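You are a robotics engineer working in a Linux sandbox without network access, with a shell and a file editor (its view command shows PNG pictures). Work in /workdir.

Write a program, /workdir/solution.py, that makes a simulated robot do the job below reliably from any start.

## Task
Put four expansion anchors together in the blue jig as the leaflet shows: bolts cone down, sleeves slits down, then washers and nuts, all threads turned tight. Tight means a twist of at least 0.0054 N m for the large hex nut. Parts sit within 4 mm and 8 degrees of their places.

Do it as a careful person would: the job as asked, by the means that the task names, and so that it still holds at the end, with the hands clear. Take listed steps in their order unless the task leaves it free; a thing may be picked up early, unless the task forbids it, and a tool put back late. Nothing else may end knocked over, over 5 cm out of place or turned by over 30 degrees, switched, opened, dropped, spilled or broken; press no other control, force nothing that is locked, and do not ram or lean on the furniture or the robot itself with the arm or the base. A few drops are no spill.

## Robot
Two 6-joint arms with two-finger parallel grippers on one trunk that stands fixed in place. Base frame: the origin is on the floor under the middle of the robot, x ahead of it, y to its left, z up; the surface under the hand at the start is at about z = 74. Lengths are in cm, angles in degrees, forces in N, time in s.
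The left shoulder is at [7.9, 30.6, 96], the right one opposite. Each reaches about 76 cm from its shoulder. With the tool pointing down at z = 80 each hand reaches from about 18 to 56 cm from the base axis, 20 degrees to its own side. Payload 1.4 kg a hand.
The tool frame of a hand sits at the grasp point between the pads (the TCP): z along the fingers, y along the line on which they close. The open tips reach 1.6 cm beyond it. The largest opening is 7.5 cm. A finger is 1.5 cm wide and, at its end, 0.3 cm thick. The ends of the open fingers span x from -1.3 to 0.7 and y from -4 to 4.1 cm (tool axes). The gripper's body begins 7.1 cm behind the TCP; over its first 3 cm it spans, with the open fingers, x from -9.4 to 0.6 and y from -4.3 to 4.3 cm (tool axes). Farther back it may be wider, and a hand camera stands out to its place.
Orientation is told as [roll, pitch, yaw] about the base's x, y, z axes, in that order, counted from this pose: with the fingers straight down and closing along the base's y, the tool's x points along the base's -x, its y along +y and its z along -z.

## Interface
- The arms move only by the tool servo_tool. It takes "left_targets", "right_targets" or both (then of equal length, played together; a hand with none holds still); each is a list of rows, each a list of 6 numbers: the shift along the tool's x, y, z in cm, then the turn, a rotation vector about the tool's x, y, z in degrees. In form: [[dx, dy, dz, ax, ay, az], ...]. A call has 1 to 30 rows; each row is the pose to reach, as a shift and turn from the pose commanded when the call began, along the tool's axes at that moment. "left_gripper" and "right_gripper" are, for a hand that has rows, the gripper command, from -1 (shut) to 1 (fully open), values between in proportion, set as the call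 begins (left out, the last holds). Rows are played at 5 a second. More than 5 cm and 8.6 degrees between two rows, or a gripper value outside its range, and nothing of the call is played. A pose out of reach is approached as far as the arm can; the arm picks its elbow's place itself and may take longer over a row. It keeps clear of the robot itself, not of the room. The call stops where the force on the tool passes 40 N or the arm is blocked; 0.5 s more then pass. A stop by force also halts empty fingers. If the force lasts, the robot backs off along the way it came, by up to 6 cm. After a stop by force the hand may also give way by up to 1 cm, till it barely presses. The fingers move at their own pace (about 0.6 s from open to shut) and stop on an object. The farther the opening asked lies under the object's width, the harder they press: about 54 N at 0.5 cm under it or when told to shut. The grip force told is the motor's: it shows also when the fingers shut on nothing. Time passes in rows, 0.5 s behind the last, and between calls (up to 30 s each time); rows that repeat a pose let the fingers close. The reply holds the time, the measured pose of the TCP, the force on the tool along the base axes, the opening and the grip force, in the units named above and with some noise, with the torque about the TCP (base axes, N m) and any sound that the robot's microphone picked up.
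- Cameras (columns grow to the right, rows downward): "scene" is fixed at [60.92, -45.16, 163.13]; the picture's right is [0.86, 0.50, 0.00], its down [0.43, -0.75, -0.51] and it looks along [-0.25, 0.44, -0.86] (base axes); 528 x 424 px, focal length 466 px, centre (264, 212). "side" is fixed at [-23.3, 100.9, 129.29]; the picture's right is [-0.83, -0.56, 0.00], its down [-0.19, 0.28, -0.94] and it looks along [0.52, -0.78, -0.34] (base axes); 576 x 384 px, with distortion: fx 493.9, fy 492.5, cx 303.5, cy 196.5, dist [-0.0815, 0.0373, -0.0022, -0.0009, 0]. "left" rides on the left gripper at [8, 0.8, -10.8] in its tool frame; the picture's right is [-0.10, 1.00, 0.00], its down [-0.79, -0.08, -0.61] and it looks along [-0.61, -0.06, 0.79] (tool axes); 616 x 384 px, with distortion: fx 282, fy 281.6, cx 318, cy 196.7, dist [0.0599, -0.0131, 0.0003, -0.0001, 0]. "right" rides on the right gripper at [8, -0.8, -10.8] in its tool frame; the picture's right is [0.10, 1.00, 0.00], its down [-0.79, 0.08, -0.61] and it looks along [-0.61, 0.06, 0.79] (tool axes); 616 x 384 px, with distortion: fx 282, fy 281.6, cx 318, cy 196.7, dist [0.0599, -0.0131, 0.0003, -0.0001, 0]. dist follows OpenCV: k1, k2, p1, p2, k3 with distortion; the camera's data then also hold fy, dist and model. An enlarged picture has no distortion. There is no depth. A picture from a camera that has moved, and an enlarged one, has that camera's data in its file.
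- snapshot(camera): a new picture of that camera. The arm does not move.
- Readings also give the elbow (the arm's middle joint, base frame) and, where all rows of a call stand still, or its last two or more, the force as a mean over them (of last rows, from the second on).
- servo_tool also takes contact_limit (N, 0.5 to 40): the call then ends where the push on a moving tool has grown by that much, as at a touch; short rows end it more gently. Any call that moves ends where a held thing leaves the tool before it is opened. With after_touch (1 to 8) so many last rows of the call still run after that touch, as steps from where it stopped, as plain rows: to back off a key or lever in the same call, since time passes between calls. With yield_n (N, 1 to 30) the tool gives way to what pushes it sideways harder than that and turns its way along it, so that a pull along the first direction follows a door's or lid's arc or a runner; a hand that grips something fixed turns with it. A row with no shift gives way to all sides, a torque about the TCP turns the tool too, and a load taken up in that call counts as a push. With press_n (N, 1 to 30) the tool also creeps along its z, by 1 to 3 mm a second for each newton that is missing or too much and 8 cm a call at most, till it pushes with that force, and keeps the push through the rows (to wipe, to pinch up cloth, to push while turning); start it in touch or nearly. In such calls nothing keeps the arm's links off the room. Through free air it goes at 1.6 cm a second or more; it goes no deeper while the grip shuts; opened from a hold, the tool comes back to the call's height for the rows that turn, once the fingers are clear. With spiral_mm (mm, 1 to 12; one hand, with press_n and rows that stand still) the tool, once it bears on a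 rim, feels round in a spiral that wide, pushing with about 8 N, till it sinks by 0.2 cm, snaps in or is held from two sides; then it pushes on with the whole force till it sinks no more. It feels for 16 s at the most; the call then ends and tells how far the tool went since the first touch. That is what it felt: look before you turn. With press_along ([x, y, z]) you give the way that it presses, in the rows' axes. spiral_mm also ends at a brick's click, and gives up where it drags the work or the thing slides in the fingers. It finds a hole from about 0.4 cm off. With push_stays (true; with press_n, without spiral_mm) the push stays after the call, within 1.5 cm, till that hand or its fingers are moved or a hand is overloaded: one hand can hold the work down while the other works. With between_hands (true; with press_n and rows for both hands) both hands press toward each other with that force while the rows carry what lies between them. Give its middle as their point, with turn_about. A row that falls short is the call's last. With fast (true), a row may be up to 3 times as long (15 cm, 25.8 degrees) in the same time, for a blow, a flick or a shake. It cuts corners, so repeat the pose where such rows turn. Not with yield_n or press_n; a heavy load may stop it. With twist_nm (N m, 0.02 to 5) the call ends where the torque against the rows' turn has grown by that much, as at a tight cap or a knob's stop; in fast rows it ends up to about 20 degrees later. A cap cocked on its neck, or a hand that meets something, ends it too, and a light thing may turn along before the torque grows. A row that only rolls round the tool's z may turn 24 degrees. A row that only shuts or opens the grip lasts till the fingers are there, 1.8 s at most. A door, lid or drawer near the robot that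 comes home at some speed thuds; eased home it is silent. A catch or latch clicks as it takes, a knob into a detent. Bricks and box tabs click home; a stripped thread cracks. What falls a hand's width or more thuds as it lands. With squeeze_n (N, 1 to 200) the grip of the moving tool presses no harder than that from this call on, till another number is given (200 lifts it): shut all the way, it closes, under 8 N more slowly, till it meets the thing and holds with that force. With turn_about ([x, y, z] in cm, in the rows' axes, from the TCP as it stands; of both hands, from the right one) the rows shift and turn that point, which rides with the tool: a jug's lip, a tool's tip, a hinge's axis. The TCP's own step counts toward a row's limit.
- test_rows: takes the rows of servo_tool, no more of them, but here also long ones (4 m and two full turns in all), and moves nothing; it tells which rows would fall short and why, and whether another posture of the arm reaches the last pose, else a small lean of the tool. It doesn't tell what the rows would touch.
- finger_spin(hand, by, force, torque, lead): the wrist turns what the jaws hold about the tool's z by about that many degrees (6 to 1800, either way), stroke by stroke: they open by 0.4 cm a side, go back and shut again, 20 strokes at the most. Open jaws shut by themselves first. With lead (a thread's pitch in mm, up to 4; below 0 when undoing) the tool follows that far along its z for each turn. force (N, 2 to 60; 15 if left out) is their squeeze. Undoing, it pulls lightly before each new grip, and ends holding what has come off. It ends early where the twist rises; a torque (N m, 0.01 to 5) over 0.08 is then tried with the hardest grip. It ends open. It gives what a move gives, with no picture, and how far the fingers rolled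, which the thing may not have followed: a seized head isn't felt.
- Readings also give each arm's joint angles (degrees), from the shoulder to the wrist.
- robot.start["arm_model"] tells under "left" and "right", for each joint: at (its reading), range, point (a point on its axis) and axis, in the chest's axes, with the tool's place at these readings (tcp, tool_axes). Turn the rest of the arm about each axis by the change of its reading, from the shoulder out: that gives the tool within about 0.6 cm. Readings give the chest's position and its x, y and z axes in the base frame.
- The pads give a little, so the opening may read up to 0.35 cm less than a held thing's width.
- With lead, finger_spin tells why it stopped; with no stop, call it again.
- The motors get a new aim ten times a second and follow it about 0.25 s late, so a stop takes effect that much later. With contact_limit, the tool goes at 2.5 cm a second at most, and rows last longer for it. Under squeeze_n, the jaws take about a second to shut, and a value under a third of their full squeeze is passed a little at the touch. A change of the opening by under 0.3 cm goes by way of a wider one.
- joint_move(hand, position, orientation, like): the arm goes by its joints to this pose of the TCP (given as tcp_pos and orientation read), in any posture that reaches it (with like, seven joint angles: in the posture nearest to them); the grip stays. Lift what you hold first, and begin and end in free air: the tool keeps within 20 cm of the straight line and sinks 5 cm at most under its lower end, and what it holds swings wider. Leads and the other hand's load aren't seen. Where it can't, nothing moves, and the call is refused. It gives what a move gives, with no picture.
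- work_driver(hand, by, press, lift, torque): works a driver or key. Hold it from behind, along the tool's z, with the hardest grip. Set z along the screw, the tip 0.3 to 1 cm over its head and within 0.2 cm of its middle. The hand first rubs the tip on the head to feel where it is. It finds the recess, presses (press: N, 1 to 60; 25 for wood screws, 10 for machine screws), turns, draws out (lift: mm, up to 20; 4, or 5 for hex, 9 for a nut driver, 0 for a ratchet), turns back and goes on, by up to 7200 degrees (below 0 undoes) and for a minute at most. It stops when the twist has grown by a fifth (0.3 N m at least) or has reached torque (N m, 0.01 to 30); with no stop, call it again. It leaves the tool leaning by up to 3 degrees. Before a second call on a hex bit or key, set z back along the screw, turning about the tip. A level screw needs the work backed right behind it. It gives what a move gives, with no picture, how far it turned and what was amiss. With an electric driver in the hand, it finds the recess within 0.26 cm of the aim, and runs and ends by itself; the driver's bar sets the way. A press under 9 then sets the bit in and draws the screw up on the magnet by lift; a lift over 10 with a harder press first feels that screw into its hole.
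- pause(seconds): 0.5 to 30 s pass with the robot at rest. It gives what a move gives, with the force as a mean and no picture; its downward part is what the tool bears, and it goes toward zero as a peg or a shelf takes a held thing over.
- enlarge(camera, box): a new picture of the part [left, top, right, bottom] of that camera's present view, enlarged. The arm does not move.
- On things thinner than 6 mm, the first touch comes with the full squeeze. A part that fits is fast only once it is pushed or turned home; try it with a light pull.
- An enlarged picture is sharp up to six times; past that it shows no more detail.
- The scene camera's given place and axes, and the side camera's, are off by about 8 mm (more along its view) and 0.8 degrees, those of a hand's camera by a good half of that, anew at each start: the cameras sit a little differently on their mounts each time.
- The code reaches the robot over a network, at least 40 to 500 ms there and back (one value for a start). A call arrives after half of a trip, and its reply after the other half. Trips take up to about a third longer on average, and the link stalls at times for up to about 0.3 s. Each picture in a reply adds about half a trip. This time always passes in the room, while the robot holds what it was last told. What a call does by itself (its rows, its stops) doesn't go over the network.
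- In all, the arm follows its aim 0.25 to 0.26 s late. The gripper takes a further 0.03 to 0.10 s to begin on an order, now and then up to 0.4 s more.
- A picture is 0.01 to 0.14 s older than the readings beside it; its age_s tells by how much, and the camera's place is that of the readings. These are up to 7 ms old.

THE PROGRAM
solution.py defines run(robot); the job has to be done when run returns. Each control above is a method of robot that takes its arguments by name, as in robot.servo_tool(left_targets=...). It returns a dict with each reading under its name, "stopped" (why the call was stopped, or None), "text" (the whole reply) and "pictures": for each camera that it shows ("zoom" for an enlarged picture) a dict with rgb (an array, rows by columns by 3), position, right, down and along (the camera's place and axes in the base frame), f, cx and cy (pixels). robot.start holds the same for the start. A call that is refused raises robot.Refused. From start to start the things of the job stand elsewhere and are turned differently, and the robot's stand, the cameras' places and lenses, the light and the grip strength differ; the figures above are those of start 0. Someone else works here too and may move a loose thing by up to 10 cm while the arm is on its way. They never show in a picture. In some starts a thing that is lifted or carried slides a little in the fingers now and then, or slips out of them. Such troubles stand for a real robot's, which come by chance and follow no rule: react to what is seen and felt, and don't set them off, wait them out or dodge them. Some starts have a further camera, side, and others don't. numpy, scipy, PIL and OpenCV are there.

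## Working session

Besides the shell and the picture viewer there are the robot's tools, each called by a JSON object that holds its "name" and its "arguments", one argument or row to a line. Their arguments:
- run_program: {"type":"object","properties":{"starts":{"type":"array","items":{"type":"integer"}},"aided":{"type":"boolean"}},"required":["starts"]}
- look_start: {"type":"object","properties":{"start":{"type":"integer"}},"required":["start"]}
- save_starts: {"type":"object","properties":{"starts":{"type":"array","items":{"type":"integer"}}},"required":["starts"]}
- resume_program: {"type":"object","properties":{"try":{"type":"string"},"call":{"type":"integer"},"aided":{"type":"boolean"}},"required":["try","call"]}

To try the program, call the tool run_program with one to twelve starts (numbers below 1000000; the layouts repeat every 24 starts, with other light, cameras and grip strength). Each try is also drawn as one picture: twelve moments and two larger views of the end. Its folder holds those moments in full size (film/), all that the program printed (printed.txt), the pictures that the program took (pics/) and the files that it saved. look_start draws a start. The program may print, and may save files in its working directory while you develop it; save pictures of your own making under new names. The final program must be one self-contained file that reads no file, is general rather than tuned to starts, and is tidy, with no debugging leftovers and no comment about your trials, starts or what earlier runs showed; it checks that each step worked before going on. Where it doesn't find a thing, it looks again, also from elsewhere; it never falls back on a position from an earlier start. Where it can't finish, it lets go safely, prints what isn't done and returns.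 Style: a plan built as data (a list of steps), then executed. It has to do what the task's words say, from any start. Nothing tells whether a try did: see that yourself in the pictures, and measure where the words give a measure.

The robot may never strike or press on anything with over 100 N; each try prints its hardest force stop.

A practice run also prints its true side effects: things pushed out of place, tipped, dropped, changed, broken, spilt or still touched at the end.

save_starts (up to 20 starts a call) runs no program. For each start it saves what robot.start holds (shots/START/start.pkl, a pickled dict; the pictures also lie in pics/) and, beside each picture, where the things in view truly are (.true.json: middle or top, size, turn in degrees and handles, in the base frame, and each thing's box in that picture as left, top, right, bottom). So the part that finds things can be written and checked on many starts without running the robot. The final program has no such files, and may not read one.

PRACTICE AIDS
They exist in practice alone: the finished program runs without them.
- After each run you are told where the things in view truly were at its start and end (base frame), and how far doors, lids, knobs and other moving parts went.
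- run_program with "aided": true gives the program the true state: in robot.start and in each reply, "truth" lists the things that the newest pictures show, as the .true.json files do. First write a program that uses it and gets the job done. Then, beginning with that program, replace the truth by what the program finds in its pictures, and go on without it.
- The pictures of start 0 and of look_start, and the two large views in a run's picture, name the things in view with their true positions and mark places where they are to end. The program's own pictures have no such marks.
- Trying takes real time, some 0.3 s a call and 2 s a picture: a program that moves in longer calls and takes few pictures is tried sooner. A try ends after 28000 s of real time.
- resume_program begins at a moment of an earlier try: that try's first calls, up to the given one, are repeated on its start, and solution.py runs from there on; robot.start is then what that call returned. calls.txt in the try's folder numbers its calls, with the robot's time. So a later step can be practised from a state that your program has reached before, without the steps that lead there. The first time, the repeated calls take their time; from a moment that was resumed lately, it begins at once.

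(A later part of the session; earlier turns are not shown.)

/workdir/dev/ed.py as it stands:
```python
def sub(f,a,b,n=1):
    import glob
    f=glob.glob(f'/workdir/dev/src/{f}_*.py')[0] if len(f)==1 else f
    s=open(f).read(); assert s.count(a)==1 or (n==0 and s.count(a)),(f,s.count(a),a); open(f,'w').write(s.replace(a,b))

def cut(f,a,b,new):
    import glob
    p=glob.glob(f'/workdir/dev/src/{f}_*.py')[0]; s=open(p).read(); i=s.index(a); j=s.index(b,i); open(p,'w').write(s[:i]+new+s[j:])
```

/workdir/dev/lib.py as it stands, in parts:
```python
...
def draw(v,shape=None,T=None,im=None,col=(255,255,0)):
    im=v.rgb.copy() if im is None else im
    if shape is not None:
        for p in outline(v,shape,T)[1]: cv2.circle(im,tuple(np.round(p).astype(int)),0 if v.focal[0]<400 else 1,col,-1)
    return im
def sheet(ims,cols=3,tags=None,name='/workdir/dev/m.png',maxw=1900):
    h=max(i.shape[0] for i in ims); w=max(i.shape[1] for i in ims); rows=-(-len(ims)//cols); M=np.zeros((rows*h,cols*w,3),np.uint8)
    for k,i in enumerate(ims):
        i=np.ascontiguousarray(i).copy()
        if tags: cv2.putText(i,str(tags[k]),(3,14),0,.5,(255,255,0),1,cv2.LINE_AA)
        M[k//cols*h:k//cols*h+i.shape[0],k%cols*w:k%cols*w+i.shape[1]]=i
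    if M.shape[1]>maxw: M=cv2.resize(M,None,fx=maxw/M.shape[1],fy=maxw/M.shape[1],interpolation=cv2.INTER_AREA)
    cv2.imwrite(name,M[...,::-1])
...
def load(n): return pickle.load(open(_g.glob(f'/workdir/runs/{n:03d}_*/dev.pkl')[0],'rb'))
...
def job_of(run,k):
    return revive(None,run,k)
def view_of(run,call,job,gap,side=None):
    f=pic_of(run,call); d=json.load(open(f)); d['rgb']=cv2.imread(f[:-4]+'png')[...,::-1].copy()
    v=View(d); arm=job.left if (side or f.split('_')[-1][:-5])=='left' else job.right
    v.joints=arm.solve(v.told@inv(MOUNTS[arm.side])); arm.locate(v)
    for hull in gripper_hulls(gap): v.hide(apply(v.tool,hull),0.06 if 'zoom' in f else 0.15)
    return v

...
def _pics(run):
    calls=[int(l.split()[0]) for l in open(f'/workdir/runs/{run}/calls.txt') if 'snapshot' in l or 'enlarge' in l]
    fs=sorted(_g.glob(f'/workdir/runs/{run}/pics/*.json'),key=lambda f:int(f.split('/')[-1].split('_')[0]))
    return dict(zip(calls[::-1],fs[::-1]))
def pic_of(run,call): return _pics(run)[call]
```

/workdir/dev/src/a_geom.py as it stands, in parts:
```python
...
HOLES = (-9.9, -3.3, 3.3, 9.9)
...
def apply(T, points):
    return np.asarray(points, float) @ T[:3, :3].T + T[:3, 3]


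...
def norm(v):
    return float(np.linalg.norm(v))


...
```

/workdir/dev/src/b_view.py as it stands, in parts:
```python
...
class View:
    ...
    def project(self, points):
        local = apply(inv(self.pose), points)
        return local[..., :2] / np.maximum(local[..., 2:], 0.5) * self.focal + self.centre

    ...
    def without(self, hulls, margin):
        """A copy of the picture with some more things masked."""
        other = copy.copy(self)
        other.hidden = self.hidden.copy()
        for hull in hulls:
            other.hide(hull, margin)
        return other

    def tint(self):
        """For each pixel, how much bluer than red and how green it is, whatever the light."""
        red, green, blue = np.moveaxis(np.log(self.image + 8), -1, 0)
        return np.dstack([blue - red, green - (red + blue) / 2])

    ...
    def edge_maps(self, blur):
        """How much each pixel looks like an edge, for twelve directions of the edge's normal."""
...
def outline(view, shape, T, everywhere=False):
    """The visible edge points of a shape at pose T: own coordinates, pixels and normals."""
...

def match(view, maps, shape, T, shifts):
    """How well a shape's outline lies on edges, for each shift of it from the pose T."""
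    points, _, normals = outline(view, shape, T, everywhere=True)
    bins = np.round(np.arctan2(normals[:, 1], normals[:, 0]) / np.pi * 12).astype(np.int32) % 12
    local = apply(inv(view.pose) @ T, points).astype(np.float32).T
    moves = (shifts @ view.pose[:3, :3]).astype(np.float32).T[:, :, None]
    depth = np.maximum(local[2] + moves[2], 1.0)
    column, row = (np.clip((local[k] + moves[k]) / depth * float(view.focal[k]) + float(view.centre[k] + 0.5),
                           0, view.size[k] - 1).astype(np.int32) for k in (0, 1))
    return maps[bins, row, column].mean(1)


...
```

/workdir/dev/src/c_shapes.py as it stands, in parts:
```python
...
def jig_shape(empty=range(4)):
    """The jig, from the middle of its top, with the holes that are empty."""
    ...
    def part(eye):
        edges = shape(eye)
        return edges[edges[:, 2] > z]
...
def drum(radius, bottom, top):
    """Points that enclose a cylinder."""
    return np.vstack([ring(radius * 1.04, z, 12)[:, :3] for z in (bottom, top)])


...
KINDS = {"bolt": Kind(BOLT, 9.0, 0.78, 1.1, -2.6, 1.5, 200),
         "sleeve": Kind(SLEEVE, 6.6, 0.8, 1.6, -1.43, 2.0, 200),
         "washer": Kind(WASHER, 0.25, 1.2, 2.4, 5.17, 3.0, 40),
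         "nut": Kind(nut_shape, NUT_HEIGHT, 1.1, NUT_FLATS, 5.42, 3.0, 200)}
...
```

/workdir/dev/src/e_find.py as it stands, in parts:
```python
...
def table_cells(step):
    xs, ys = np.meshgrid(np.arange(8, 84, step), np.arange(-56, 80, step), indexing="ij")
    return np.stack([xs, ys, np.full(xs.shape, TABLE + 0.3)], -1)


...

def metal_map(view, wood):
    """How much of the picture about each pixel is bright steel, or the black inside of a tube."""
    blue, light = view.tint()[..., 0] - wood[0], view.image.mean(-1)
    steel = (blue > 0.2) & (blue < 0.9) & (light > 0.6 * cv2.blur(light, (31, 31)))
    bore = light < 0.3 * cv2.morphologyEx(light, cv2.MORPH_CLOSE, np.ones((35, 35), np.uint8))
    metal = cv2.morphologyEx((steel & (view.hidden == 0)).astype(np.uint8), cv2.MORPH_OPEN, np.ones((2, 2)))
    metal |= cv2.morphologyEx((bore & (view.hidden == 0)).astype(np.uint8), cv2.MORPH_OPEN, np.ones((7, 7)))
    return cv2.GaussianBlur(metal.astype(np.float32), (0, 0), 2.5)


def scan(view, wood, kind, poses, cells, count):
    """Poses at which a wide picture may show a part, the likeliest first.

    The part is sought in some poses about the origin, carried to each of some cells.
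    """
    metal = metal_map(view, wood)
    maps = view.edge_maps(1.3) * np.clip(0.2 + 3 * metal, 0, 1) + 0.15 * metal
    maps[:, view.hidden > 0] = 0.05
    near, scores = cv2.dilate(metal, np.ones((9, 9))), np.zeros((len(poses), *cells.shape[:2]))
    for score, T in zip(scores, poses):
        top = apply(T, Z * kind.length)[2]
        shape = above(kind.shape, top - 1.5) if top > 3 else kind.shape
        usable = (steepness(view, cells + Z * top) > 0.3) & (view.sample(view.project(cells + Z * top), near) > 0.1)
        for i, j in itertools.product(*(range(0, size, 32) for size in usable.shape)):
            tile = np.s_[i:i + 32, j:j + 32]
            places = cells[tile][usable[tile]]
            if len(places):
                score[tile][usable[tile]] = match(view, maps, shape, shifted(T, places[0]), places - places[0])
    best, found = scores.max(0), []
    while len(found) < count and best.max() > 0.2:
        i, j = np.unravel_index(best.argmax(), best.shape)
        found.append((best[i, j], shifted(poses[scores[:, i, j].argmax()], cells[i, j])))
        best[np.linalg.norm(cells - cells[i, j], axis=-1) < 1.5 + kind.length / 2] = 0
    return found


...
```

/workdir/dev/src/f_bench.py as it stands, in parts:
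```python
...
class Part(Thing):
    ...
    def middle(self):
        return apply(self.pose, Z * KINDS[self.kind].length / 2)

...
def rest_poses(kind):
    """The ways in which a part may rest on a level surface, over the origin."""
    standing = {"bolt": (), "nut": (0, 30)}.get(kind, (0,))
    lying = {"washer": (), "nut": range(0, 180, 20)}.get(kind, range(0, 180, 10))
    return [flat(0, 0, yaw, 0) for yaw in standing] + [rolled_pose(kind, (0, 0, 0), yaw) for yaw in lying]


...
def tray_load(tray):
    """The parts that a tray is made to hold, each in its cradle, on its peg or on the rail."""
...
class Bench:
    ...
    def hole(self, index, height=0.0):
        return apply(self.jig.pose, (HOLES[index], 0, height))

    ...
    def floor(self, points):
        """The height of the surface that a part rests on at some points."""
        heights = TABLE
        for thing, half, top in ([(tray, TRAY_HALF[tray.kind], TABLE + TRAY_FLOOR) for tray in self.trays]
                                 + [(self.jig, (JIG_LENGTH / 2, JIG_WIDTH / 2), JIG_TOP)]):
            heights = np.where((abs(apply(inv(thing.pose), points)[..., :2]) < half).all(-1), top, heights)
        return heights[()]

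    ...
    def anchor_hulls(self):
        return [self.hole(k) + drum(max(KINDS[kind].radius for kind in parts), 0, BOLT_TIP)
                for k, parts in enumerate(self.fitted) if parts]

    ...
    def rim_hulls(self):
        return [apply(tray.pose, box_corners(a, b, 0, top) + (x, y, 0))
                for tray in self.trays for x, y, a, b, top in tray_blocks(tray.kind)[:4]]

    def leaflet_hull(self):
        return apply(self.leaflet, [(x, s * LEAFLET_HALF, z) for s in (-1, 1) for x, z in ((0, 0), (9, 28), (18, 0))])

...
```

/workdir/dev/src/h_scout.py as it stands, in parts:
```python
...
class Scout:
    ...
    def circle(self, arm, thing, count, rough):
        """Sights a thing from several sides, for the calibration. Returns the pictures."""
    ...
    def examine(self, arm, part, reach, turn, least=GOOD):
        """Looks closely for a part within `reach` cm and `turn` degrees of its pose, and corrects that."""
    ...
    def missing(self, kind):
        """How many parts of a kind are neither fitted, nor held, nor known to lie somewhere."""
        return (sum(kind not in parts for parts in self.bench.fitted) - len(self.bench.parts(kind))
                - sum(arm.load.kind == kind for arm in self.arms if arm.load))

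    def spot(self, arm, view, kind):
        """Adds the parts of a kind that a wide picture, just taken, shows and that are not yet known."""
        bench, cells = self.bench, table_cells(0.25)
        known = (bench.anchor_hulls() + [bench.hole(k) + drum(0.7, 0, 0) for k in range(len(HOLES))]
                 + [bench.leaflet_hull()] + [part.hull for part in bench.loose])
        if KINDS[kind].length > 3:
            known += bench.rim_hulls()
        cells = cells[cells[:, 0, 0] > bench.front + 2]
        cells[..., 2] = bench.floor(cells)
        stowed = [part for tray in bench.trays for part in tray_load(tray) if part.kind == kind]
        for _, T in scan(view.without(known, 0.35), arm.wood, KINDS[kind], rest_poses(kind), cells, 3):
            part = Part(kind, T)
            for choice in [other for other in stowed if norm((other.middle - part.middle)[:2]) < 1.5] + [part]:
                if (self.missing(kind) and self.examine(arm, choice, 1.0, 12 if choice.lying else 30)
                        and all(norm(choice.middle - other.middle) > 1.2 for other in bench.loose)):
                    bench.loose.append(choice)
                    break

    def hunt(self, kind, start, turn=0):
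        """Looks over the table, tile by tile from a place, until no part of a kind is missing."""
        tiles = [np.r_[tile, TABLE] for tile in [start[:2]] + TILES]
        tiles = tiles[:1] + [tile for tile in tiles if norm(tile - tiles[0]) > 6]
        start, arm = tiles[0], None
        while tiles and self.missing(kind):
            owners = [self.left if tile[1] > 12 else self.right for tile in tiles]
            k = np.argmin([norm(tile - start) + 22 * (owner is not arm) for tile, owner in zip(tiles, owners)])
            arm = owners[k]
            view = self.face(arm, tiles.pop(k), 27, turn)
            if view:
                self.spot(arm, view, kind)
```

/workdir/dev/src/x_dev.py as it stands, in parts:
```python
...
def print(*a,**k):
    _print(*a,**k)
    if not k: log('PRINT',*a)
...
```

```bash
cd /workdir; python3 - <<'E'
import json,glob,numpy as np
for n in range(24):
    th={}
    for f in glob.glob(f'shots/{n}/pics/*.true.json'):
        for t in json.load(open(f))['things']: th[(t['name'],tuple(t['centre']))]=t
    g=lambda s:[t for t in th.values() if s in t['name']]
    print(n,'jig',[(t['centre'][:2],t['yaw']) for t in g('jig')],'nuts',[t['centre'][:2] for t in g('nut')],'sl',[t['centre'][:2] for t in g('sleeve')][:1], sorted(set(t['name'] for t in th.values())-{'blue anchor jig','large cone bolt','long slit sleeve','large washer','large hex nut'}) if n<2 else '')
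E
grep -h "scan\|hunt" runs/022_start27/log.txt | head; cat > dev/t27.py <<'E'
exec(open('/workdir/dev/lib.py').read())
ims=[];tags=[]
run='022_start27'; job=job_of(run,1)
for c in sorted(_pics(run)):
    if 8<c<70 and 'zoom' not in pic_of(run,c):
        v=view_of(run,c,job,0.4); im=v.rgb.copy()
        for x in (15,20,25):
            for p in v.project([(x,y,74) for y in range(-50,70,2)]): cv2.circle(im,tuple(np.round(p).astype(int).tolist()),2,(255,0,0) if x==20 else (0,255,0),-1)
        ims.append(im); tags.append(c)
sheet(ims[:16],4,tags)
E
python3 dev/t27.py
```

```text
0 jig [([38.5, 7.4], 14.0)] nuts [[43.3, -36.4], [35.8, -8.5], [34.5, -28.7]] sl [[51.8, -16.1]] []
1 jig [([36.3, 37.2], 177.0)] nuts [[38.3, 26.6], [36.0, 15.3], [37.8, -18.8]] sl [[51.0, 4.4]] []
2 jig [([42.1, 12.0], 94.0)] nuts [[30.7, 2.1], [52.1, -14.9], [29.5, -8.1]] sl [[46.8, -6.1]] 
3 jig [([38.9, 18.4], -84.0)] nuts [[55.1, 16.1], [63.6, -8.8], [53.2, 2.2]] sl [[56.0, -6.5]] 
4 jig [([35.8, 17.9], -33.0)] nuts [[52.5, -24.3], [25.9, 0.3], [46.3, 2.6]] sl [[46.8, -11.1]] 
5 jig [([32.3, 21.4], -75.0)] nuts [[47.9, 15.1], [39.2, -19.6], [49.0, 19.7]] sl [[52.3, -1.1]] 
6 jig [([42.1, 23.5], 142.0)] nuts [[24.5, -2.2], [32.4, -1.9], [38.7, 5.4]] sl [[51.8, -1.1]] 
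7 jig [([35.3, 28.1], 173.0)] nuts [[32.9, -19.6], [31.3, -12.9], [52.1, 15.9]] sl [[52.9, -5.4]] 
8 jig [([42.7, 29.9], 170.0)] nuts [[44.8, 11.7], [59.2, 8.5], [36.5, -9.2]] sl [[56.3, 0.3]] 
9 jig [([34.5, 12.2], 180.0)] nuts [[36.0, 32.8], [52.6, 15.4], [30.9, -13.2]] sl [[51.8, -1.1]] 
10 jig [([39.7, 11.4], -168.0)] nuts [[26.7, -19.6], [60.4, -14.5], [31.9, 1.2]] sl [[51.8, -1.1]] 
11 jig [([50.7, 8.2], 78.0)] nuts [[30.9, 3.9], [35.6, -14.4], [38.4, 12.6]] sl [[56.8, -11.1]] 
12 jig [([29.8, -5.1], 92.0)] nuts [[40.6, 8.8], [50.3, 3.9], [53.2, 11.6]] sl [[51.8, -1.1]] 
13 jig [([41.6, 18.0], -148.0)] nuts [[33.5, -15.2], [48.2, 6.0], [62.1, -26.0]] sl [[56.5, -10.6]] 
14 jig [([37.4, 21.1], -4.0)] nuts [[50.4, 8.2], [36.8, -0.3], [29.3, -26.4]] sl [[51.8, -11.1]] 
15 jig [([37.5, 17.3], 90.0)] nuts [[48.8, -22.9], [58.2, 11.5], [46.4, 14.2]] sl [[55.9, -1.2]] 
16 jig [([37.0, 1.9], 125.0)] nuts [[52.4, -1.6], [65.9, -22.4], [42.8, -31.7]] sl [[56.8, -16.1]] 
17 jig [([41.7, 14.8], -167.0)] nuts [[41.1, -26.0], [44.2, 4.5], [64.7, -10.6]] sl [[56.9, -4.5]] 
18 jig [([33.7, 15.9], -114.0)] nuts [[57.4, -20.7], [40.5, 0.5], [28.5, -8.6]] sl [[50.5, -6.0]] 
19 jig [([40.2, 17.8], -169.0)] nuts [[29.4, -9.6], [54.9, 6.6], [47.5, -1.6]] sl [[56.8, -11.1]] 
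20 jig [([40.6, 6.5], -16.0)] nuts [[43.9, 20.3], [29.8, -25.7], [47.3, -2.6]] sl [[51.8, -11.1]] 
21 jig [([30.2, 20.6], 129.0)] nuts [[49.5, 5.5], [64.6, -12.4], [57.3, -13.0]] sl [[51.8, -6.1]] 
22 jig [([38.8, 27.7], 103.0)] nuts [[48.4, 31.8], [24.2, -9.1], [26.2, 19.9]] sl [[46.2, 4.1]] 
23 jig [([42.6, 24.5], 81.0)] nuts [[30.7, 23.9], [55.9, 5.5], [43.7, 4.5]] sl [[51.8, -1.1]] 
  47   129s hunt nut (42, -3)
  49   136s  scan 0.45[ 66. -15.] 0.43[64.25 -9.25] 0.22[35.25 24.5 ]
  54   142s  scan 0.50[54.    1.75] 0.38[23.5  5.5] 0.32[23.5   8.75]
  59   149s  scan 0.49[56.  15.5] 0.14[61.75 -9.25]
```

View /workdir/dev/m.png

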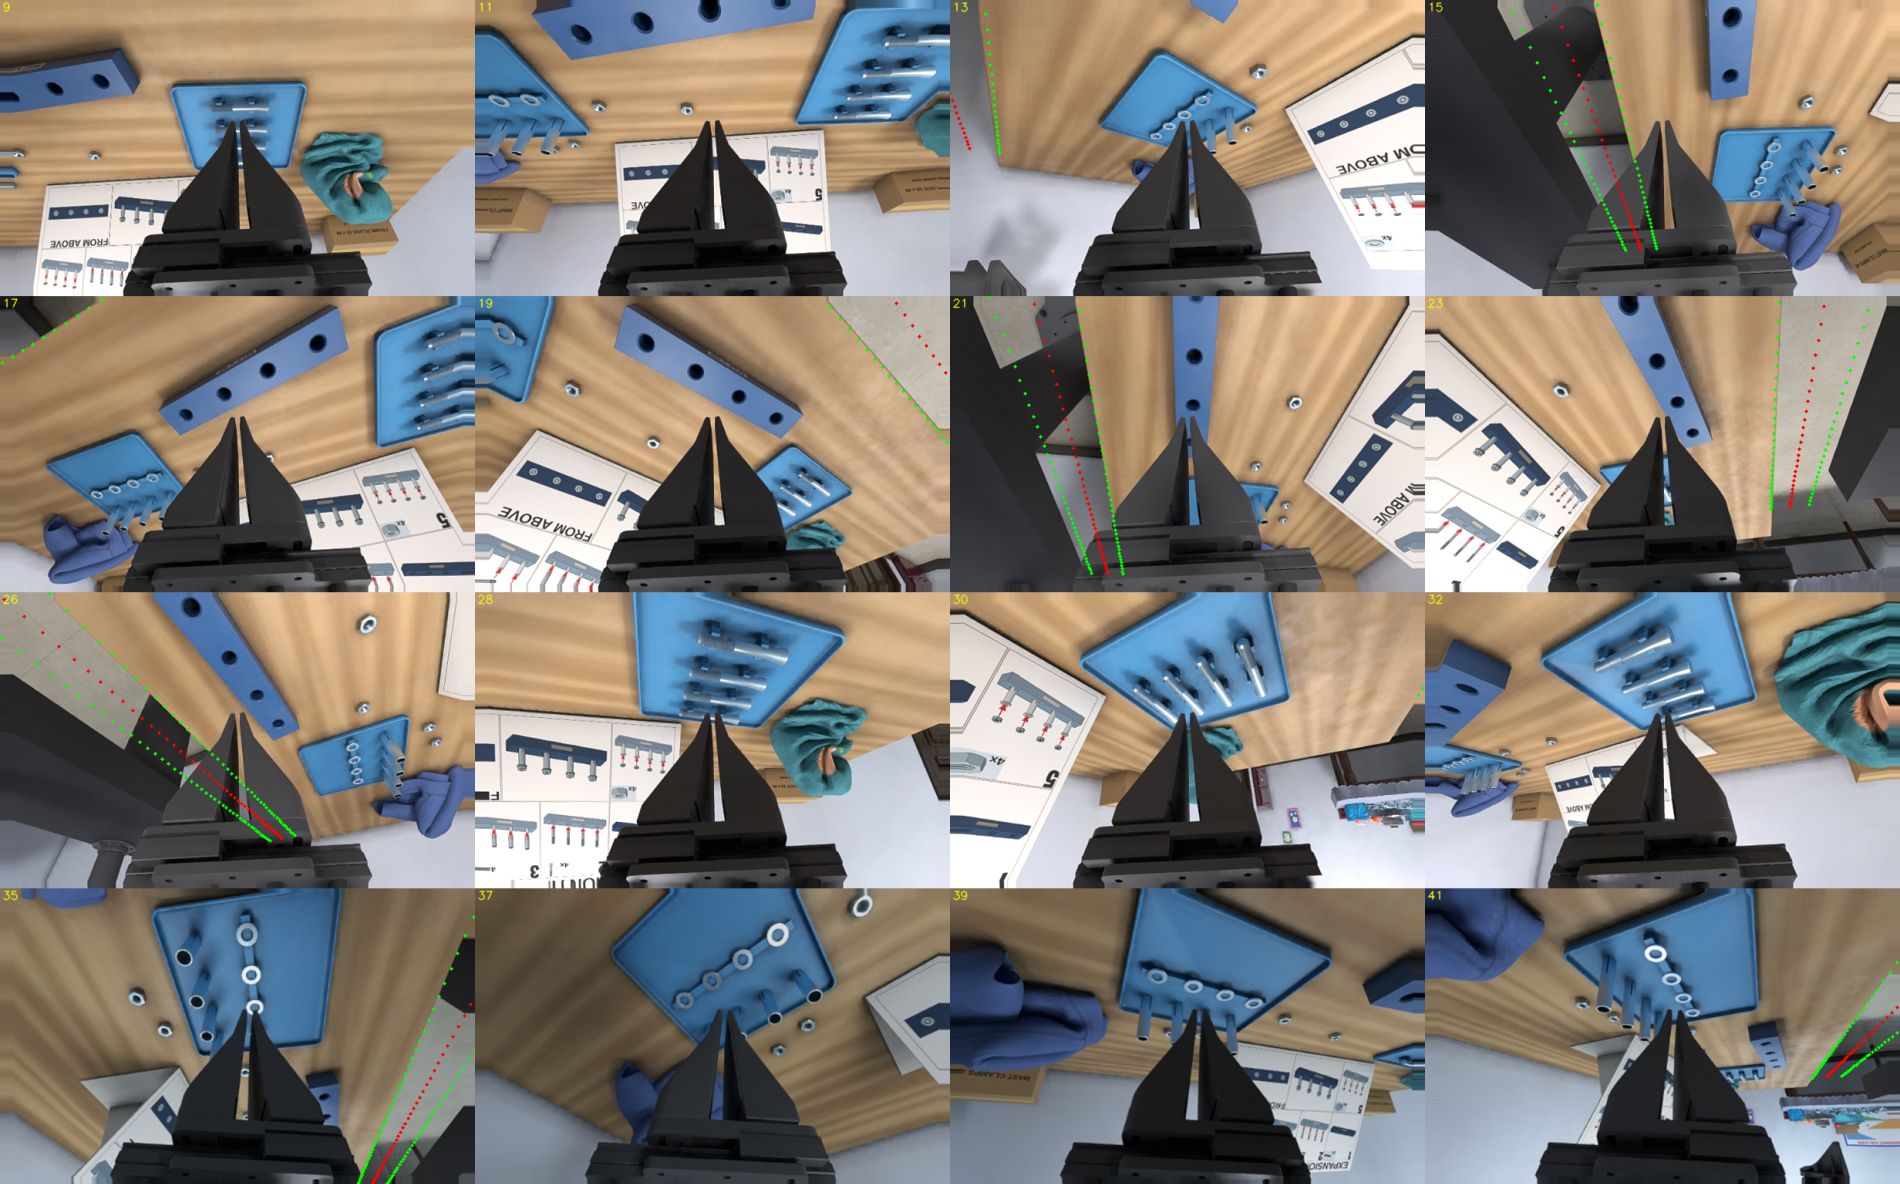

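```bash
cd /workdir; python3 - <<'E'
exec(open('dev/ed.py').read())
sub('h','bench.front + 2]','bench.front + 1]')
E
cat > dev/t28.py <<'E'
exec(open('/workdir/dev/lib.py').read())
import re
def offline(run,k,call,kind,drop=None):
    job=job_of(run,k); bench=job.bench
    if drop: bench.loose=[p for p in bench.loose if p.kind!=drop]
    v=view_of(run,call,job,0.4); arm=job.left if 'left' in pic_of(run,call) else job.right
    cells=table_cells(0.25)
    known = (bench.anchor_hulls() + [bench.hole(k) + drum(0.7, 0, 0) for k in range(len(HOLES))] + [bench.leaflet_hull()] + [part.hull for part in bench.loose])
    if KINDS[kind].length > 3: known += bench.rim_hulls()
    cells = cells[cells[:, 0, 0] > bench.front + 1]; cells[..., 2] = bench.floor(cells)
    t=time.process_time(); w=v.without(known,.35); r=_scan(w,arm.wood,KINDS[kind],rest_poses(kind),cells,3)
    print(run,call,kind,f'{time.process_time()-t:.1f}s',*[f'{s:.2f}{Part(kind,T).middle.round(1)}{"L" if Part(kind,T).lying else ""}' for s,T in r])
    im=v.rgb.copy(); im[w.hidden>0]=im[w.hidden>0]*.7
    for s,T in r: draw(v,KINDS[kind].shape,T,im,(255,0,0) if s==r[0][0] else (255,255,0))
    return im
if __name__=='__main__':
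  ims=[]
  for run,k,calls,kind in(('023_start5',3,(159,164,169,174,179),'sleeve'),('023_start6',3,(158,163,168,173,178,183,194,199,209),'sleeve'),('023_start5',5,(278,),'sleeve'),('023_start6',4,(276,286),'sleeve'),('023_start6',5,(324,),'sleeve'),
      ('023_start5',4,(233,238),'washer'),('023_start6',4,(276,281,286),'washer'),('023_start5',2,(119,),'bolt'),('023_start6',2,(119,),'bolt')):
    for c in calls: ims.append(offline(run,k,c,kind))
  for run,calls in (('023_start5',(57,62,67,70)),('023_start6',(48,53)),('022_start27',(49,54,59))):
    for c in calls: offline(run,1,c,'nut','nut')
  sheet(ims[:20],4)
E
python3 dev/t28.py
```

```text
023_start5 159 sleeve 3.0s 0.41[26.  12.2 74.8]L 0.37[26.   8.  78.2]L 0.30[28.8  1.5 80.7]
023_start5 164 sleeve 2.2s 0.21[29.8  7.  77.3]
023_start5 169 sleeve 2.6s 0.34[25.8  9.  78.2]L 0.32[27.8 12.  74.8]L 0.29[29.5  1.  74.8]L
023_start5 174 sleeve 2.7s 0.66[ 38.8 -10.8  77.7] 0.27[ 65.5 -48.   77.3] 0.26[ 70.  -40.5  74.8]L
023_start5 179 sleeve 2.9s 0.42[ 30.  -10.2  74.8]L 0.37[29.8 -5.  74.8]L 0.35[ 27.8 -14.8  78.2]L
023_start6 158 sleeve 2.9s 0.43[29.2  8.5 78.2]L 0.42[ 40.8 -10.2  77.7] 0.42[29.5 12.8 74.8]L
023_start6 163 sleeve 2.2s 0.42[29.  12.2 74.8]L 0.38[29.5  8.8 78.2]L 0.25[30.8  4.  80.7]
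023_start6 168 sleeve 3.2s 0.52[ 40.5 -10.8  77.7] 0.26[ 70.8 -40.2  74.8]L 0.26[ 65.  -47.8  77.3]
023_start6 173 sleeve 2.5s 0.38[28.5 -0.2 78.2]L 0.36[28.5  6.8 78.2]L 0.34[33.2  2.  74.8]L
023_start6 178 sleeve 2.8s 0.43[33.2 -9.8 74.8]L 0.41[33.2 -4.5 74.8]L 0.39[ 28.2 -12.5  78.2]L
023_start6 183 sleeve 1.7s
023_start6 194 sleeve 1.8s 0.32[56.  42.5 74.8]L 0.30[57.  47.8 74.8]L 0.21[58.  52.5 74.8]L
023_start6 199 sleeve 2.3s 0.28[27.5 -1.  74.8]L 0.28[27.2  5.5 74.8]L 0.23[34.8  4.2 74.8]L
023_start6 209 sleeve 2.3s 0.29[52.8 70.2 77.3] 0.24[48.2 68.5 74.8]L 0.21[58.5 78.2 74.8]L
023_start5 278 sleeve 2.7s 0.38[41.2 -3.  75.2]L 0.26[30.2  0.  74.8]L 0.24[38.8 -7.2 77.7]
023_start6 276 sleeve 2.6s 0.76[ 35.5 -12.   77.7] 0.40[38.  -7.5 75.2]L 0.38[28.5  5.5 78.2]L
023_start6 286 sleeve 3.3s 0.60[34.2 -9.2 77.3] 0.40[28.5 -1.  78.2]L 0.35[28.2  6.5 78.2]L
023_start6 324 sleeve 2.8s 0.46[ 28.5 -12.   78.2]L 0.43[27.2 -4.5 74.8]L 0.33[31.5 -8.2 78.2]L
023_start5 233 washer 0.3s 0.83[ 42.5 -14.2  74.5] 0.49[40.8 -7.5 74.5]
023_start5 238 washer 0.3s 0.84[ 42.2 -14.2  74.5] 0.47[40.  -5.2 74.5]
023_start6 276 washer 0.3s 0.82[ 37.8 -10.2  74.5] 0.31[37.8 -4.2 74.5] 0.30[32.  14.  74.1]
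023_start6 281 washer 0.3s 0.24[27.8 13.  74.1] 0.22[31.  13.  74.1] 0.21[29.   9.8 77.5]
023_start6 286 washer 0.3s 0.79[ 37.8 -10.   74.5] 0.27[56.   2.2 74.1] 0.27[38.  -4.8 74.5]
023_start5 119 bolt 2.2s 0.43[39.8 24.  74.7]L 0.27[62.2 46.  74.7]L
023_start6 119 bolt 2.5s 0.51[41.  22.  74.7]L 0.20[32.   2.5 78.1]L
023_start5 57 nut 2.0s 0.68[33.8  0.  74.5] 0.66[28.5 22.2 75. ]L 0.65[29.  20.2 75. ]L
023_start5 62 nut 2.0s 0.65[33.5  0.  74.5] 0.53[25.8 28.  75. ]L 0.50[26. 26. 75.]L
023_start5 67 nut 1.5s 0.55[47.  14.5 74.5] 0.51[48.  19.  74.5] 0.22[47.5 16.5 75. ]L
023_start5 70 nut 1.7s 0.68[ 37.8 -20.   74.5] 0.39[ 49.5 -30.8  75. ]L 0.37[ 59.5 -44.2  75. ]L
023_start6 48 nut 1.8s 0.64[32.  -1.8 74.5] 0.62[39.5 -5.5 74.9] 0.60[38.2  5.5 74.5]
023_start6 53 nut 1.5s 0.72[24.  -1.8 74.5] 0.61[32.  -1.5 74.5] 0.60[39.5 -5.  74.9]
022_start27 49 nut 2.3s 0.60[36.8 23.5 75. ]L 0.58[36.2 28.2 75. ]L 0.57[36.5 26.  75. ]L
022_start27 54 nut 1.8s 0.49[54.   1.8 74.5] 0.39[25.  6. 75.]L 0.36[25.  4. 75.]L
022_start27 59 nut 1.6s 0.57[53.8  1.2 75. ]L 0.49[56.  15.5 74.5] 0.49[64.  -9.5 75. ]L
```

View /workdir/dev/m.png

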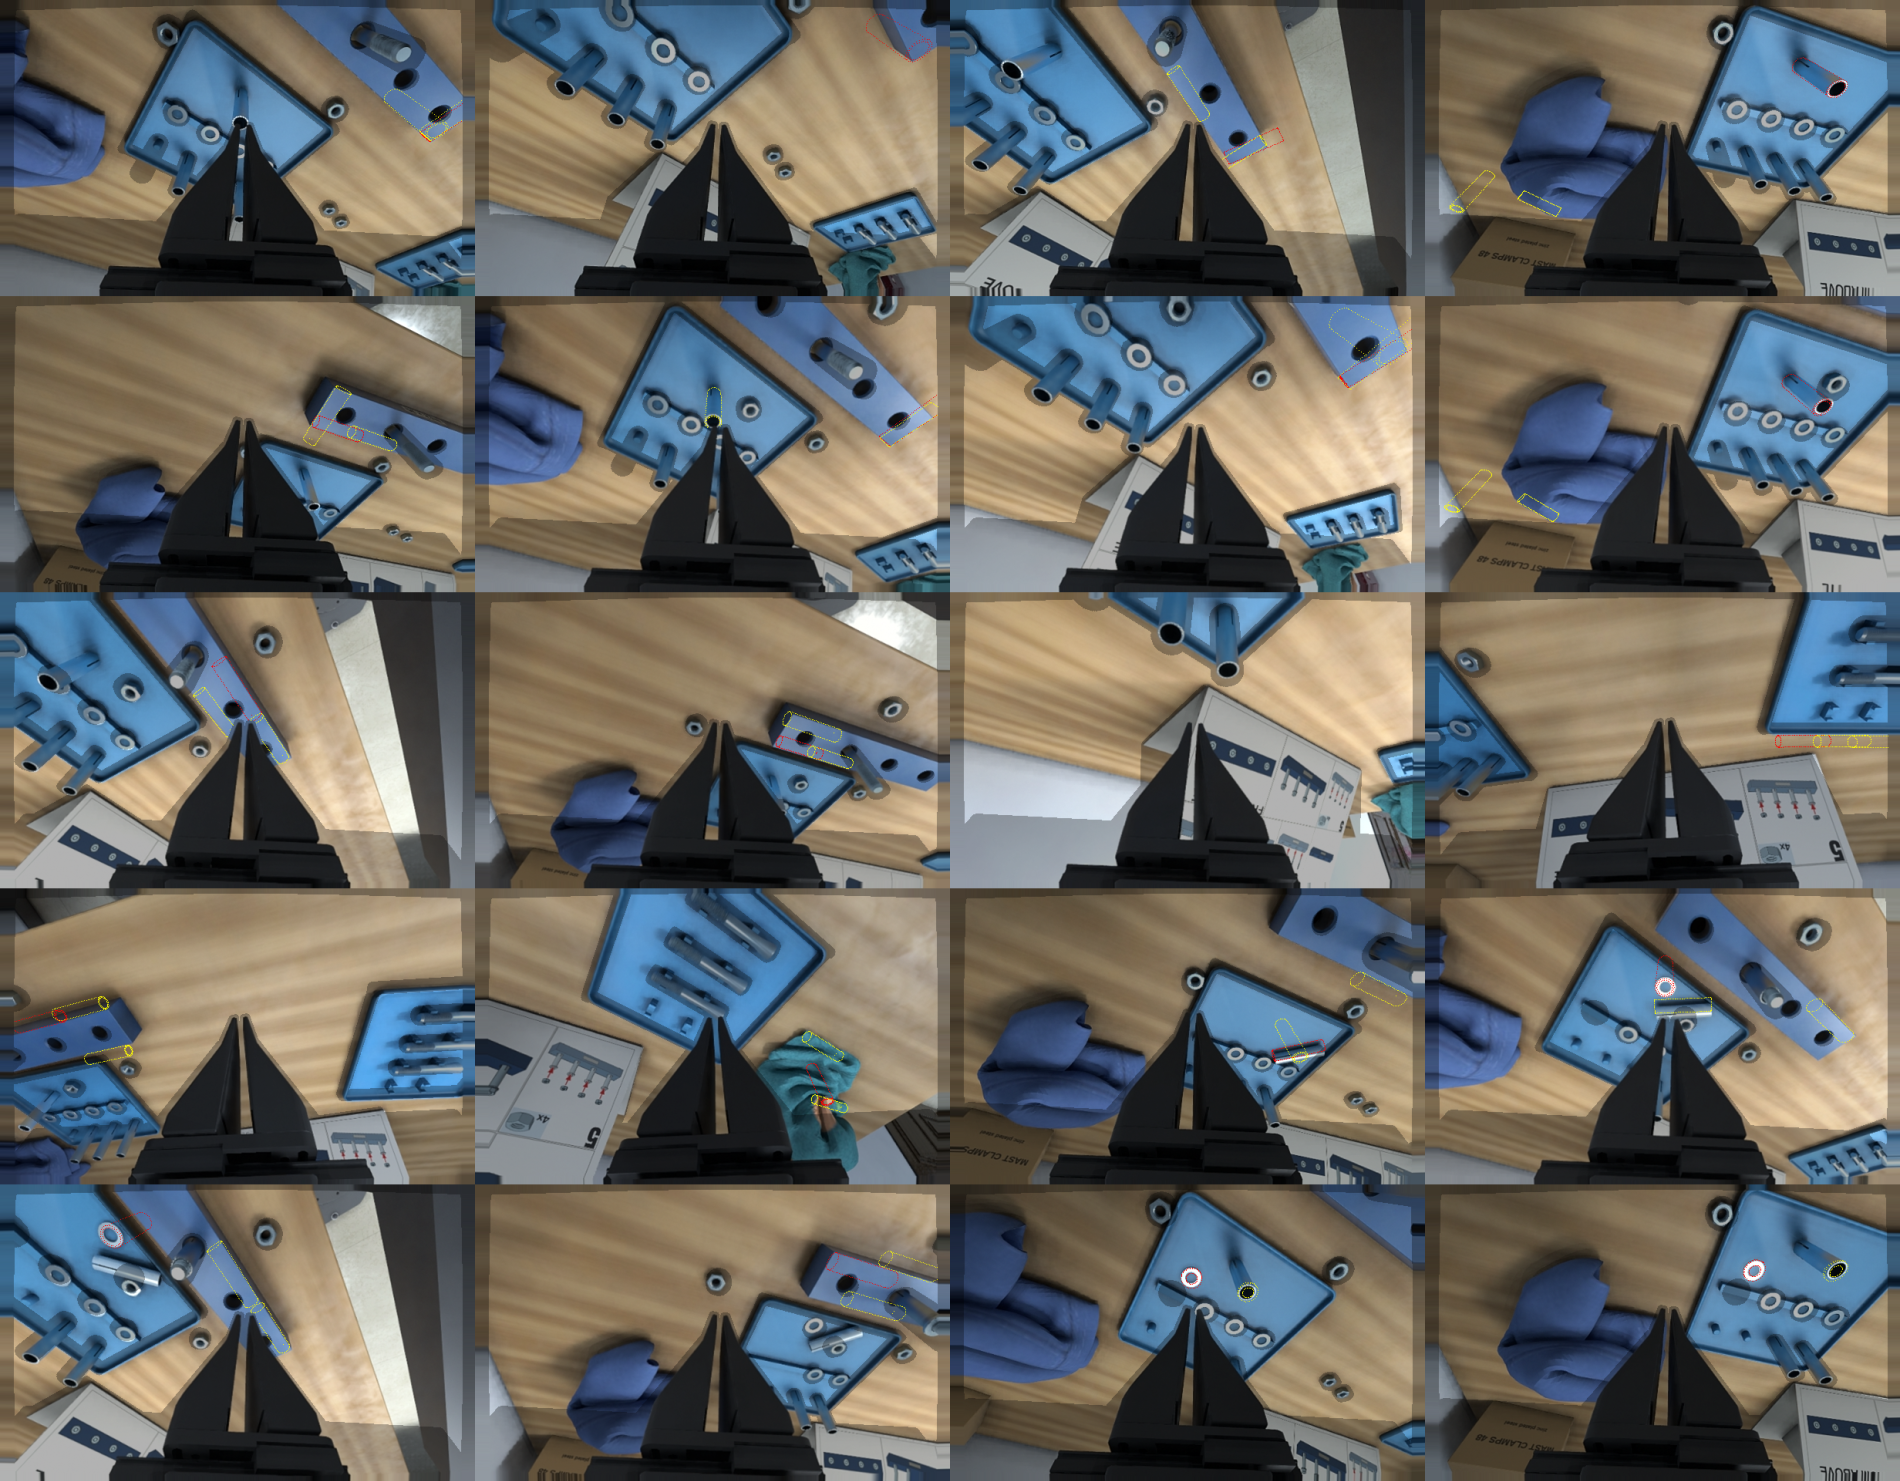

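```bash
cd /workdir; python3 - <<'E'
exec(open('dev/ed.py').read())
cut('e','def metal_map','def scan(','''def metal_map(view, wood):
    """How much of the picture about each pixel is a patch of bright steel, or the black inside of a tube."""
    blue, light = view.tint()[..., 0] - wood[0], view.image.mean(-1)
    around = cv2.medianBlur(np.clip(blue * 100 + 50, 0, 255).astype(np.uint8), 51) / 100 - 0.5
    steel = (blue > 0.2) & (blue < 0.9) & (abs(blue - around) > 0.12) & (light > 0.6 * cv2.blur(light, (31, 31)))
    bore = light < 0.3 * cv2.morphologyEx(light, cv2.MORPH_CLOSE, np.ones((35, 35), np.uint8))
    patches = [cv2.morphologyEx((mask & (view.hidden == 0)).astype(np.float32), cv2.MORPH_OPEN, np.ones((size, size)))
               for mask, size in ((steel, 2), (bore, 7))]
    return cv2.GaussianBlur(np.maximum(*patches), (0, 0), 2.5)


''')
sub('b','''def match(view, maps, shape, T, shifts):
    """How well a shape's outline lies on edges, for each shift of it from the pose T."""''','''def match(view, maps, shape, T, shifts, all_round=False):
    """How well a shape's outline lies on edges, for each shift of it from the pose T.

    With `all_round`, its edges in one direction alone do not make a match.
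    """''')
sub('b','''    return maps[bins, row, column].mean(1)
''','''    values = maps[bins, row, column]
    if all_round:
        main = (bins - np.bincount(bins).argmax() + 2) % 12 < 5
        return np.sqrt(values[:, main].mean(1) * values[:, ~main].mean(1))
    return values.mean(1)
''')
sub('e','places - places[0])','places - places[0], True)')
sub('h','''                 + [bench.leaflet_hull()] + [part.hull for part in bench.loose])
''','''                 + [bench.leaflet_hull()] + [part.hull for part in bench.loose]
                 + list(apply(bench.jig.pose, outline(view, jig_shape(()), bench.jig.pose)[0])[:, None]))
''')
sub('dev/t28.py','''[part.hull for part in bench.loose])''','''[part.hull for part in bench.loose]+ list(apply(bench.jig.pose, outline(view:=v, jig_shape(()), bench.jig.pose)[0])[:, None]))''')
E
python3 dev/t28.py
```

```text
023_start5 159 sleeve 2.1s
023_start5 164 sleeve 2.2s
023_start5 169 sleeve 2.0s
023_start5 174 sleeve 2.4s 0.63[ 38.8 -10.8  77.7]
023_start5 179 sleeve 2.6s 0.20[ 43.8 -28.2  77.3]
023_start6 158 sleeve 2.6s 0.45[ 40.8 -10.2  77.7]
023_start6 163 sleeve 1.6s
023_start6 168 sleeve 2.2s 0.43[ 40.5 -10.8  77.7]
023_start6 173 sleeve 2.1s
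023_start6 178 sleeve 2.3s
023_start6 183 sleeve 1.6s
023_start6 194 sleeve 1.7s
023_start6 199 sleeve 1.7s
023_start6 209 sleeve 2.2s 0.25[52.8 70.2 77.3] 0.21[58.5 78.2 74.8]L
023_start5 278 sleeve 2.7s 0.26[41.2 -3.  75.2]L 0.21[ 54.2 -39.   77.3] 0.21[ 45.8 -28.2  77.3]
023_start6 276 sleeve 2.4s 0.75[ 35.5 -12.   77.7] 0.23[39.5 -9.2 75.2]L
023_start6 286 sleeve 2.4s 0.61[34.2 -9.2 77.3] 0.23[57.8 -7.5 74.8]L 0.21[38.8 -7.5 75.2]L
023_start6 324 sleeve 2.3s 0.27[ 36.2 -13.2  77.7]
023_start5 233 washer 0.3s 0.81[ 42.5 -14.2  74.5] 0.48[40.8 -7.5 74.5]
023_start5 238 washer 0.3s 0.82[ 42.2 -14.2  74.5] 0.47[40.  -5.2 74.5]
023_start6 276 washer 0.3s 0.79[ 37.8 -10.2  74.5] 0.23[37.8 -4.2 74.5]
023_start6 281 washer 0.2s
023_start6 286 washer 0.3s 0.79[ 37.8 -10.   74.5] 0.26[38.  -4.8 74.5] 0.22[41.  -8.2 74.5]
023_start5 119 bolt 1.6s 0.33[39.8 23.8 74.7]L
023_start6 119 bolt 2.1s 0.44[41.  22.  74.7]L
023_start5 57 nut 2.0s 0.69[33.8  0.  74.5] 0.49[47.  14.5 74.5] 0.43[48.  19.  74.5]
023_start5 62 nut 1.6s 0.60[33.5  0.  74.5] 0.23[35.2  1.2 75. ]L 0.21[29.  20.8 75. ]L
023_start5 67 nut 1.5s 0.53[47.  14.5 74.5] 0.48[48.  19.  74.5]
023_start5 70 nut 1.7s 0.65[ 37.8 -20.   74.5] 0.24[ 60.5 -44.8  75. ]L 0.23[ 49.  -30.8  75. ]L
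023_start6 48 nut 1.8s 0.65[32.  -1.8 74.5] 0.63[39.5 -5.5 74.9] 0.61[38.2  5.5 74.5]
023_start6 53 nut 1.6s 0.72[24.  -1.8 74.5] 0.61[32.  -1.5 74.5] 0.59[39.5 -5.  74.9]
022_start27 49 nut 1.6s 0.45[63.8 -9.5 75. ]L 0.45[ 65.5 -15.   75. ]L
022_start27 54 nut 1.5s 0.49[54.   1.8 74.5] 0.23[58.5 -4.  75.4]L
022_start27 59 nut 1.4s 0.57[53.8  1.2 75. ]L 0.49[56.  15.5 74.5] 0.48[64.  -9.5 75. ]L
```

```bash
cd /workdir; python3 - <<'E'
exec(open('dev/ed.py').read())
sub('e','np.clip(0.2 + 3 * metal, 0, 1) + 0.15 * metal','np.clip(0.45 + 3 * metal, 0, 1) + 0.1 * metal')
sub('e','best.max() > 0.2:','best.max() > (0.17 if kind.length > 3 else 0.27):')
sub('e','< 1.5 + kind.length / 2] = 0','< 1.9 + kind.length / 6] = 0')
sub('e','''    metal = metal_map(view, wood)
''','''    if not poses:
        return []
    metal = metal_map(view, wood)
''')
sub('f','''    """The ways in which a part may rest on a level surface, over the origin."""''','''    """The ways in which a part may stand on a level surface, and those in which it may lie there."""''')
sub('f','''for yaw in standing] + [rolled''','''for yaw in standing], [rolled''')
cut('h','    def spot(self','    def hunt(self','''    def unexplained(self, view, kind):
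        """A wide picture without the known things that might be taken for a part of a kind."""
        bench = self.bench
        known = bench.anchor_hulls() + [bench.leaflet_hull()] + [part.hull for part in bench.loose]
        known += [bench.hole(k) + drum(0.7, 0, 0) for k in range(len(HOLES))]
        known += list(apply(bench.jig.pose, outline(view, jig_shape(()), bench.jig.pose)[0])[:, None])
        return view.without(known + (bench.rim_hulls() if KINDS[kind].length > 3 else []), 0.35)

    def spot(self, arm, view, kind):
        """Adds the parts of a kind that a wide picture, just taken, shows and that are not yet known."""
        bench, cells = self.bench, table_cells(0.25)
        cells = cells[cells[:, 0, 0] > bench.front + 1]
        cells[..., 2] = bench.floor(cells)
        stowed = [part for tray in bench.trays for part in tray_load(tray) if part.kind == kind]
        for poses in rest_poses(kind):
            for _, T in scan(self.unexplained(view, kind), arm.wood, KINDS[kind], poses, cells, 3):
                part = Part(kind, T)
                for choice in [other for other in stowed if norm((other.middle - part.middle)[:2]) < 1.5] + [part]:
                    if (self.missing(kind) and self.examine(arm, choice, 1.0, 12 if choice.lying else 30)
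                            and all(norm(choice.middle - other.middle) > 1.2 for other in bench.loose)):
                        bench.loose.append(choice)
                        break

''')
cut('dev/t28.py'[0:0] or 'h','zzzz','zzzz','') if False else None
s=open('dev/t28.py').read()
i=s.index('    known ='); j=s.index('    cells = cells[')
s=s[:i]+s[j:]
s=s.replace("w=v.without(known,.35); r=_scan(w,arm.wood,KINDS[kind],rest_poses(kind),cells,3)","w=job.unexplained(v,kind); r=[x for ps in rest_poses(kind) for x in _scan(w,arm.wood,KINDS[kind],ps,cells,3)]")
open('dev/t28.py','w').write(s)
E
python3 dev/t28.py
```

```text
023_start5 159 sleeve 2.8s 0.18[ 38.8 -10.2  77.7]
023_start5 164 sleeve 1.6s
023_start5 169 sleeve 2.2s 0.18[37.8 -9.5 77.7]
023_start5 174 sleeve 2.7s 0.62[ 38.8 -10.8  77.7] 0.19[38.8 -8.5 75.2]L 0.18[ 46.2 -34.5  74.8]L
023_start5 179 sleeve 2.5s 0.20[ 43.8 -28.5  77.3] 0.20[ 37.  -10.   77.7] 0.21[42.  -7.2 75.2]L 0.19[ 47.2 -34.2  74.8]L
023_start6 158 sleeve 2.7s 0.43[ 40.8 -10.2  77.7] 0.17[28.2 12.5 74.8]L
023_start6 163 sleeve 2.0s
023_start6 168 sleeve 2.6s 0.42[ 40.5 -10.8  77.7] 0.19[ 47.8 -34.2  74.8]L
023_start6 173 sleeve 2.3s
023_start6 178 sleeve 2.2s 0.20[ 43.2 -29.5  77.3] 0.20[ 46.8 -33.8  74.8]L
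023_start6 183 sleeve 1.8s
023_start6 194 sleeve 1.6s
023_start6 199 sleeve 1.5s
023_start6 209 sleeve 1.9s 0.28[52.8 70.2 77.3] 0.23[53.2 73.2 77.3] 0.19[46.5 68.8 77.3] 0.22[49.8 64.2 74.8]L 0.22[58.5 78.2 74.8]L 0.19[48.  68.5 74.8]L
023_start5 278 sleeve 2.2s 0.24[ 45.8 -28.2  77.3] 0.21[ 54.2 -39.   77.3] 0.20[ 50.5 -29.8  77.3] 0.29[41.2 -3.  75.2]L 0.18[43.5 -1.  75.2]L
023_start6 276 sleeve 2.3s 0.71[ 35.5 -12.   77.7] 0.20[35.2 -7.5 77.7] 0.17[ 55.  -19.2  77.3] 0.22[36.8 -8.5 75.2]L 0.20[39.8 -9.5 75.2]L
023_start6 286 sleeve 2.8s 0.58[34.2 -9.2 77.3] 0.56[32.2 -9.  80.7] 0.27[34.2 -5.2 77.3] 0.25[57.8 -7.5 74.8]L 0.22[38.5 -7.5 75.2]L 0.18[41.5 -7.  75.2]L
023_start6 324 sleeve 2.3s 0.26[ 36.2 -13.2  77.7] 0.20[34.2 -9.8 77.3] 0.18[ 45.2 -28.5  77.3] 0.20[ 48.2 -33.8  74.8]L
023_start5 233 washer 0.3s 0.78[ 42.5 -14.2  74.5] 0.47[40.8 -7.5 74.5]
023_start5 238 washer 0.3s 0.78[ 42.2 -14.2  74.5] 0.45[40.  -5.2 74.5]
023_start6 276 washer 0.3s 0.76[ 37.8 -10.2  74.5]
023_start6 281 washer 0.3s
023_start6 286 washer 0.3s 0.77[ 37.8 -10.   74.5]
023_start5 119 bolt 2.0s 0.31[39.5 23.8 74.7]L 0.23[39.8 27.5 74.7]L
023_start6 119 bolt 1.8s 0.42[41.  22.  74.7]L 0.22[41.5 25.5 74.7]L
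023_start5 57 nut 1.9s 0.67[33.8  0.  74.5] 0.48[47.  14.5 74.5] 0.43[48.  19.  74.5] 0.43[46.8 14.  75. ]L 0.39[48.  18.5 75. ]L 0.32[33.8  0.2 75. ]L
023_start5 62 nut 1.8s 0.59[33.5  0.  74.5] 0.34[33.  -0.5 75. ]L
023_start5 67 nut 1.6s 0.51[47.  14.5 74.5] 0.46[48.  19.  74.5] 0.46[47. 14. 75.]L 0.40[48.2 18.5 75. ]L
023_start5 70 nut 2.0s 0.64[ 37.8 -20.   74.5] 0.31[ 37.8 -20.   75. ]L
023_start6 48 nut 1.8s 0.62[32.  -1.8 74.5] 0.61[39.5 -5.5 74.9] 0.58[38.2  5.5 74.5] 0.38[38.2  5.  75. ]L 0.32[39.2 -5.8 75.4]L 0.29[32.2 -2.  75. ]L
023_start6 53 nut 1.6s 0.68[24.  -1.8 74.5] 0.58[32.  -1.5 74.5] 0.56[38.2  5.8 74.5] 0.46[38.   5.5 75. ]L 0.42[39.  -5.2 75.4]L 0.34[31.8 -1.2 75. ]L
022_start27 49 nut 1.8s 0.43[ 66.  -15.   74.5] 0.42[64.2 -9.2 74.5] 0.43[63.8 -9.5 75. ]L 0.42[ 65.5 -15.   75. ]L
022_start27 54 nut 1.5s 0.48[54.   1.8 74.5] 0.40[53.5  1.8 75. ]L
022_start27 59 nut 1.7s 0.54[54.   1.5 74.5] 0.47[56.  15.5 74.5] 0.42[64.5 -9.2 74.5] 0.54[53.8  1.2 75. ]L 0.45[64.  -9.5 75. ]L 0.39[ 65.8 -15.   75. ]L
```

```bash
cd /workdir; cat > dev/t29.py <<'E'
exec(open('/workdir/dev/lib.py').read())
ims=[]
for run,k,call,at in(('023_start5',5,278,(41.2,-3,75.2)),('023_start6',4,276,(38,-7.5,75.2)),('023_start6',4,286,(38,-7.5,75.2)),('023_start6',5,324,(38,-7.5,75.2))):
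    job=job_of(run,k); v=view_of(run,call,job,.4); w=job.unexplained(v,'sleeve'); m=metal_map(w,job.right.wood)
    c=v.project(np.array(at)); M=np.array([[3.5,0,230-3.5*c[0]],[0,3.5,180-3.5*c[1]]])
    im=v.rgb.copy(); im2=im.copy(); im2[w.hidden>0]=0
    e=w.edge_maps(1.3).max(0)
    for x in (im,im2,np.repeat((m*255).astype(np.uint8)[...,None],3,2),np.repeat((e*255).astype(np.uint8)[...,None],3,2)): ims.append(cv2.warpAffine(x,M,(460,360),flags=cv2.INTER_CUBIC))
sheet(ims,4)
E
python3 dev/t29.py
```

```text
(no output)
```

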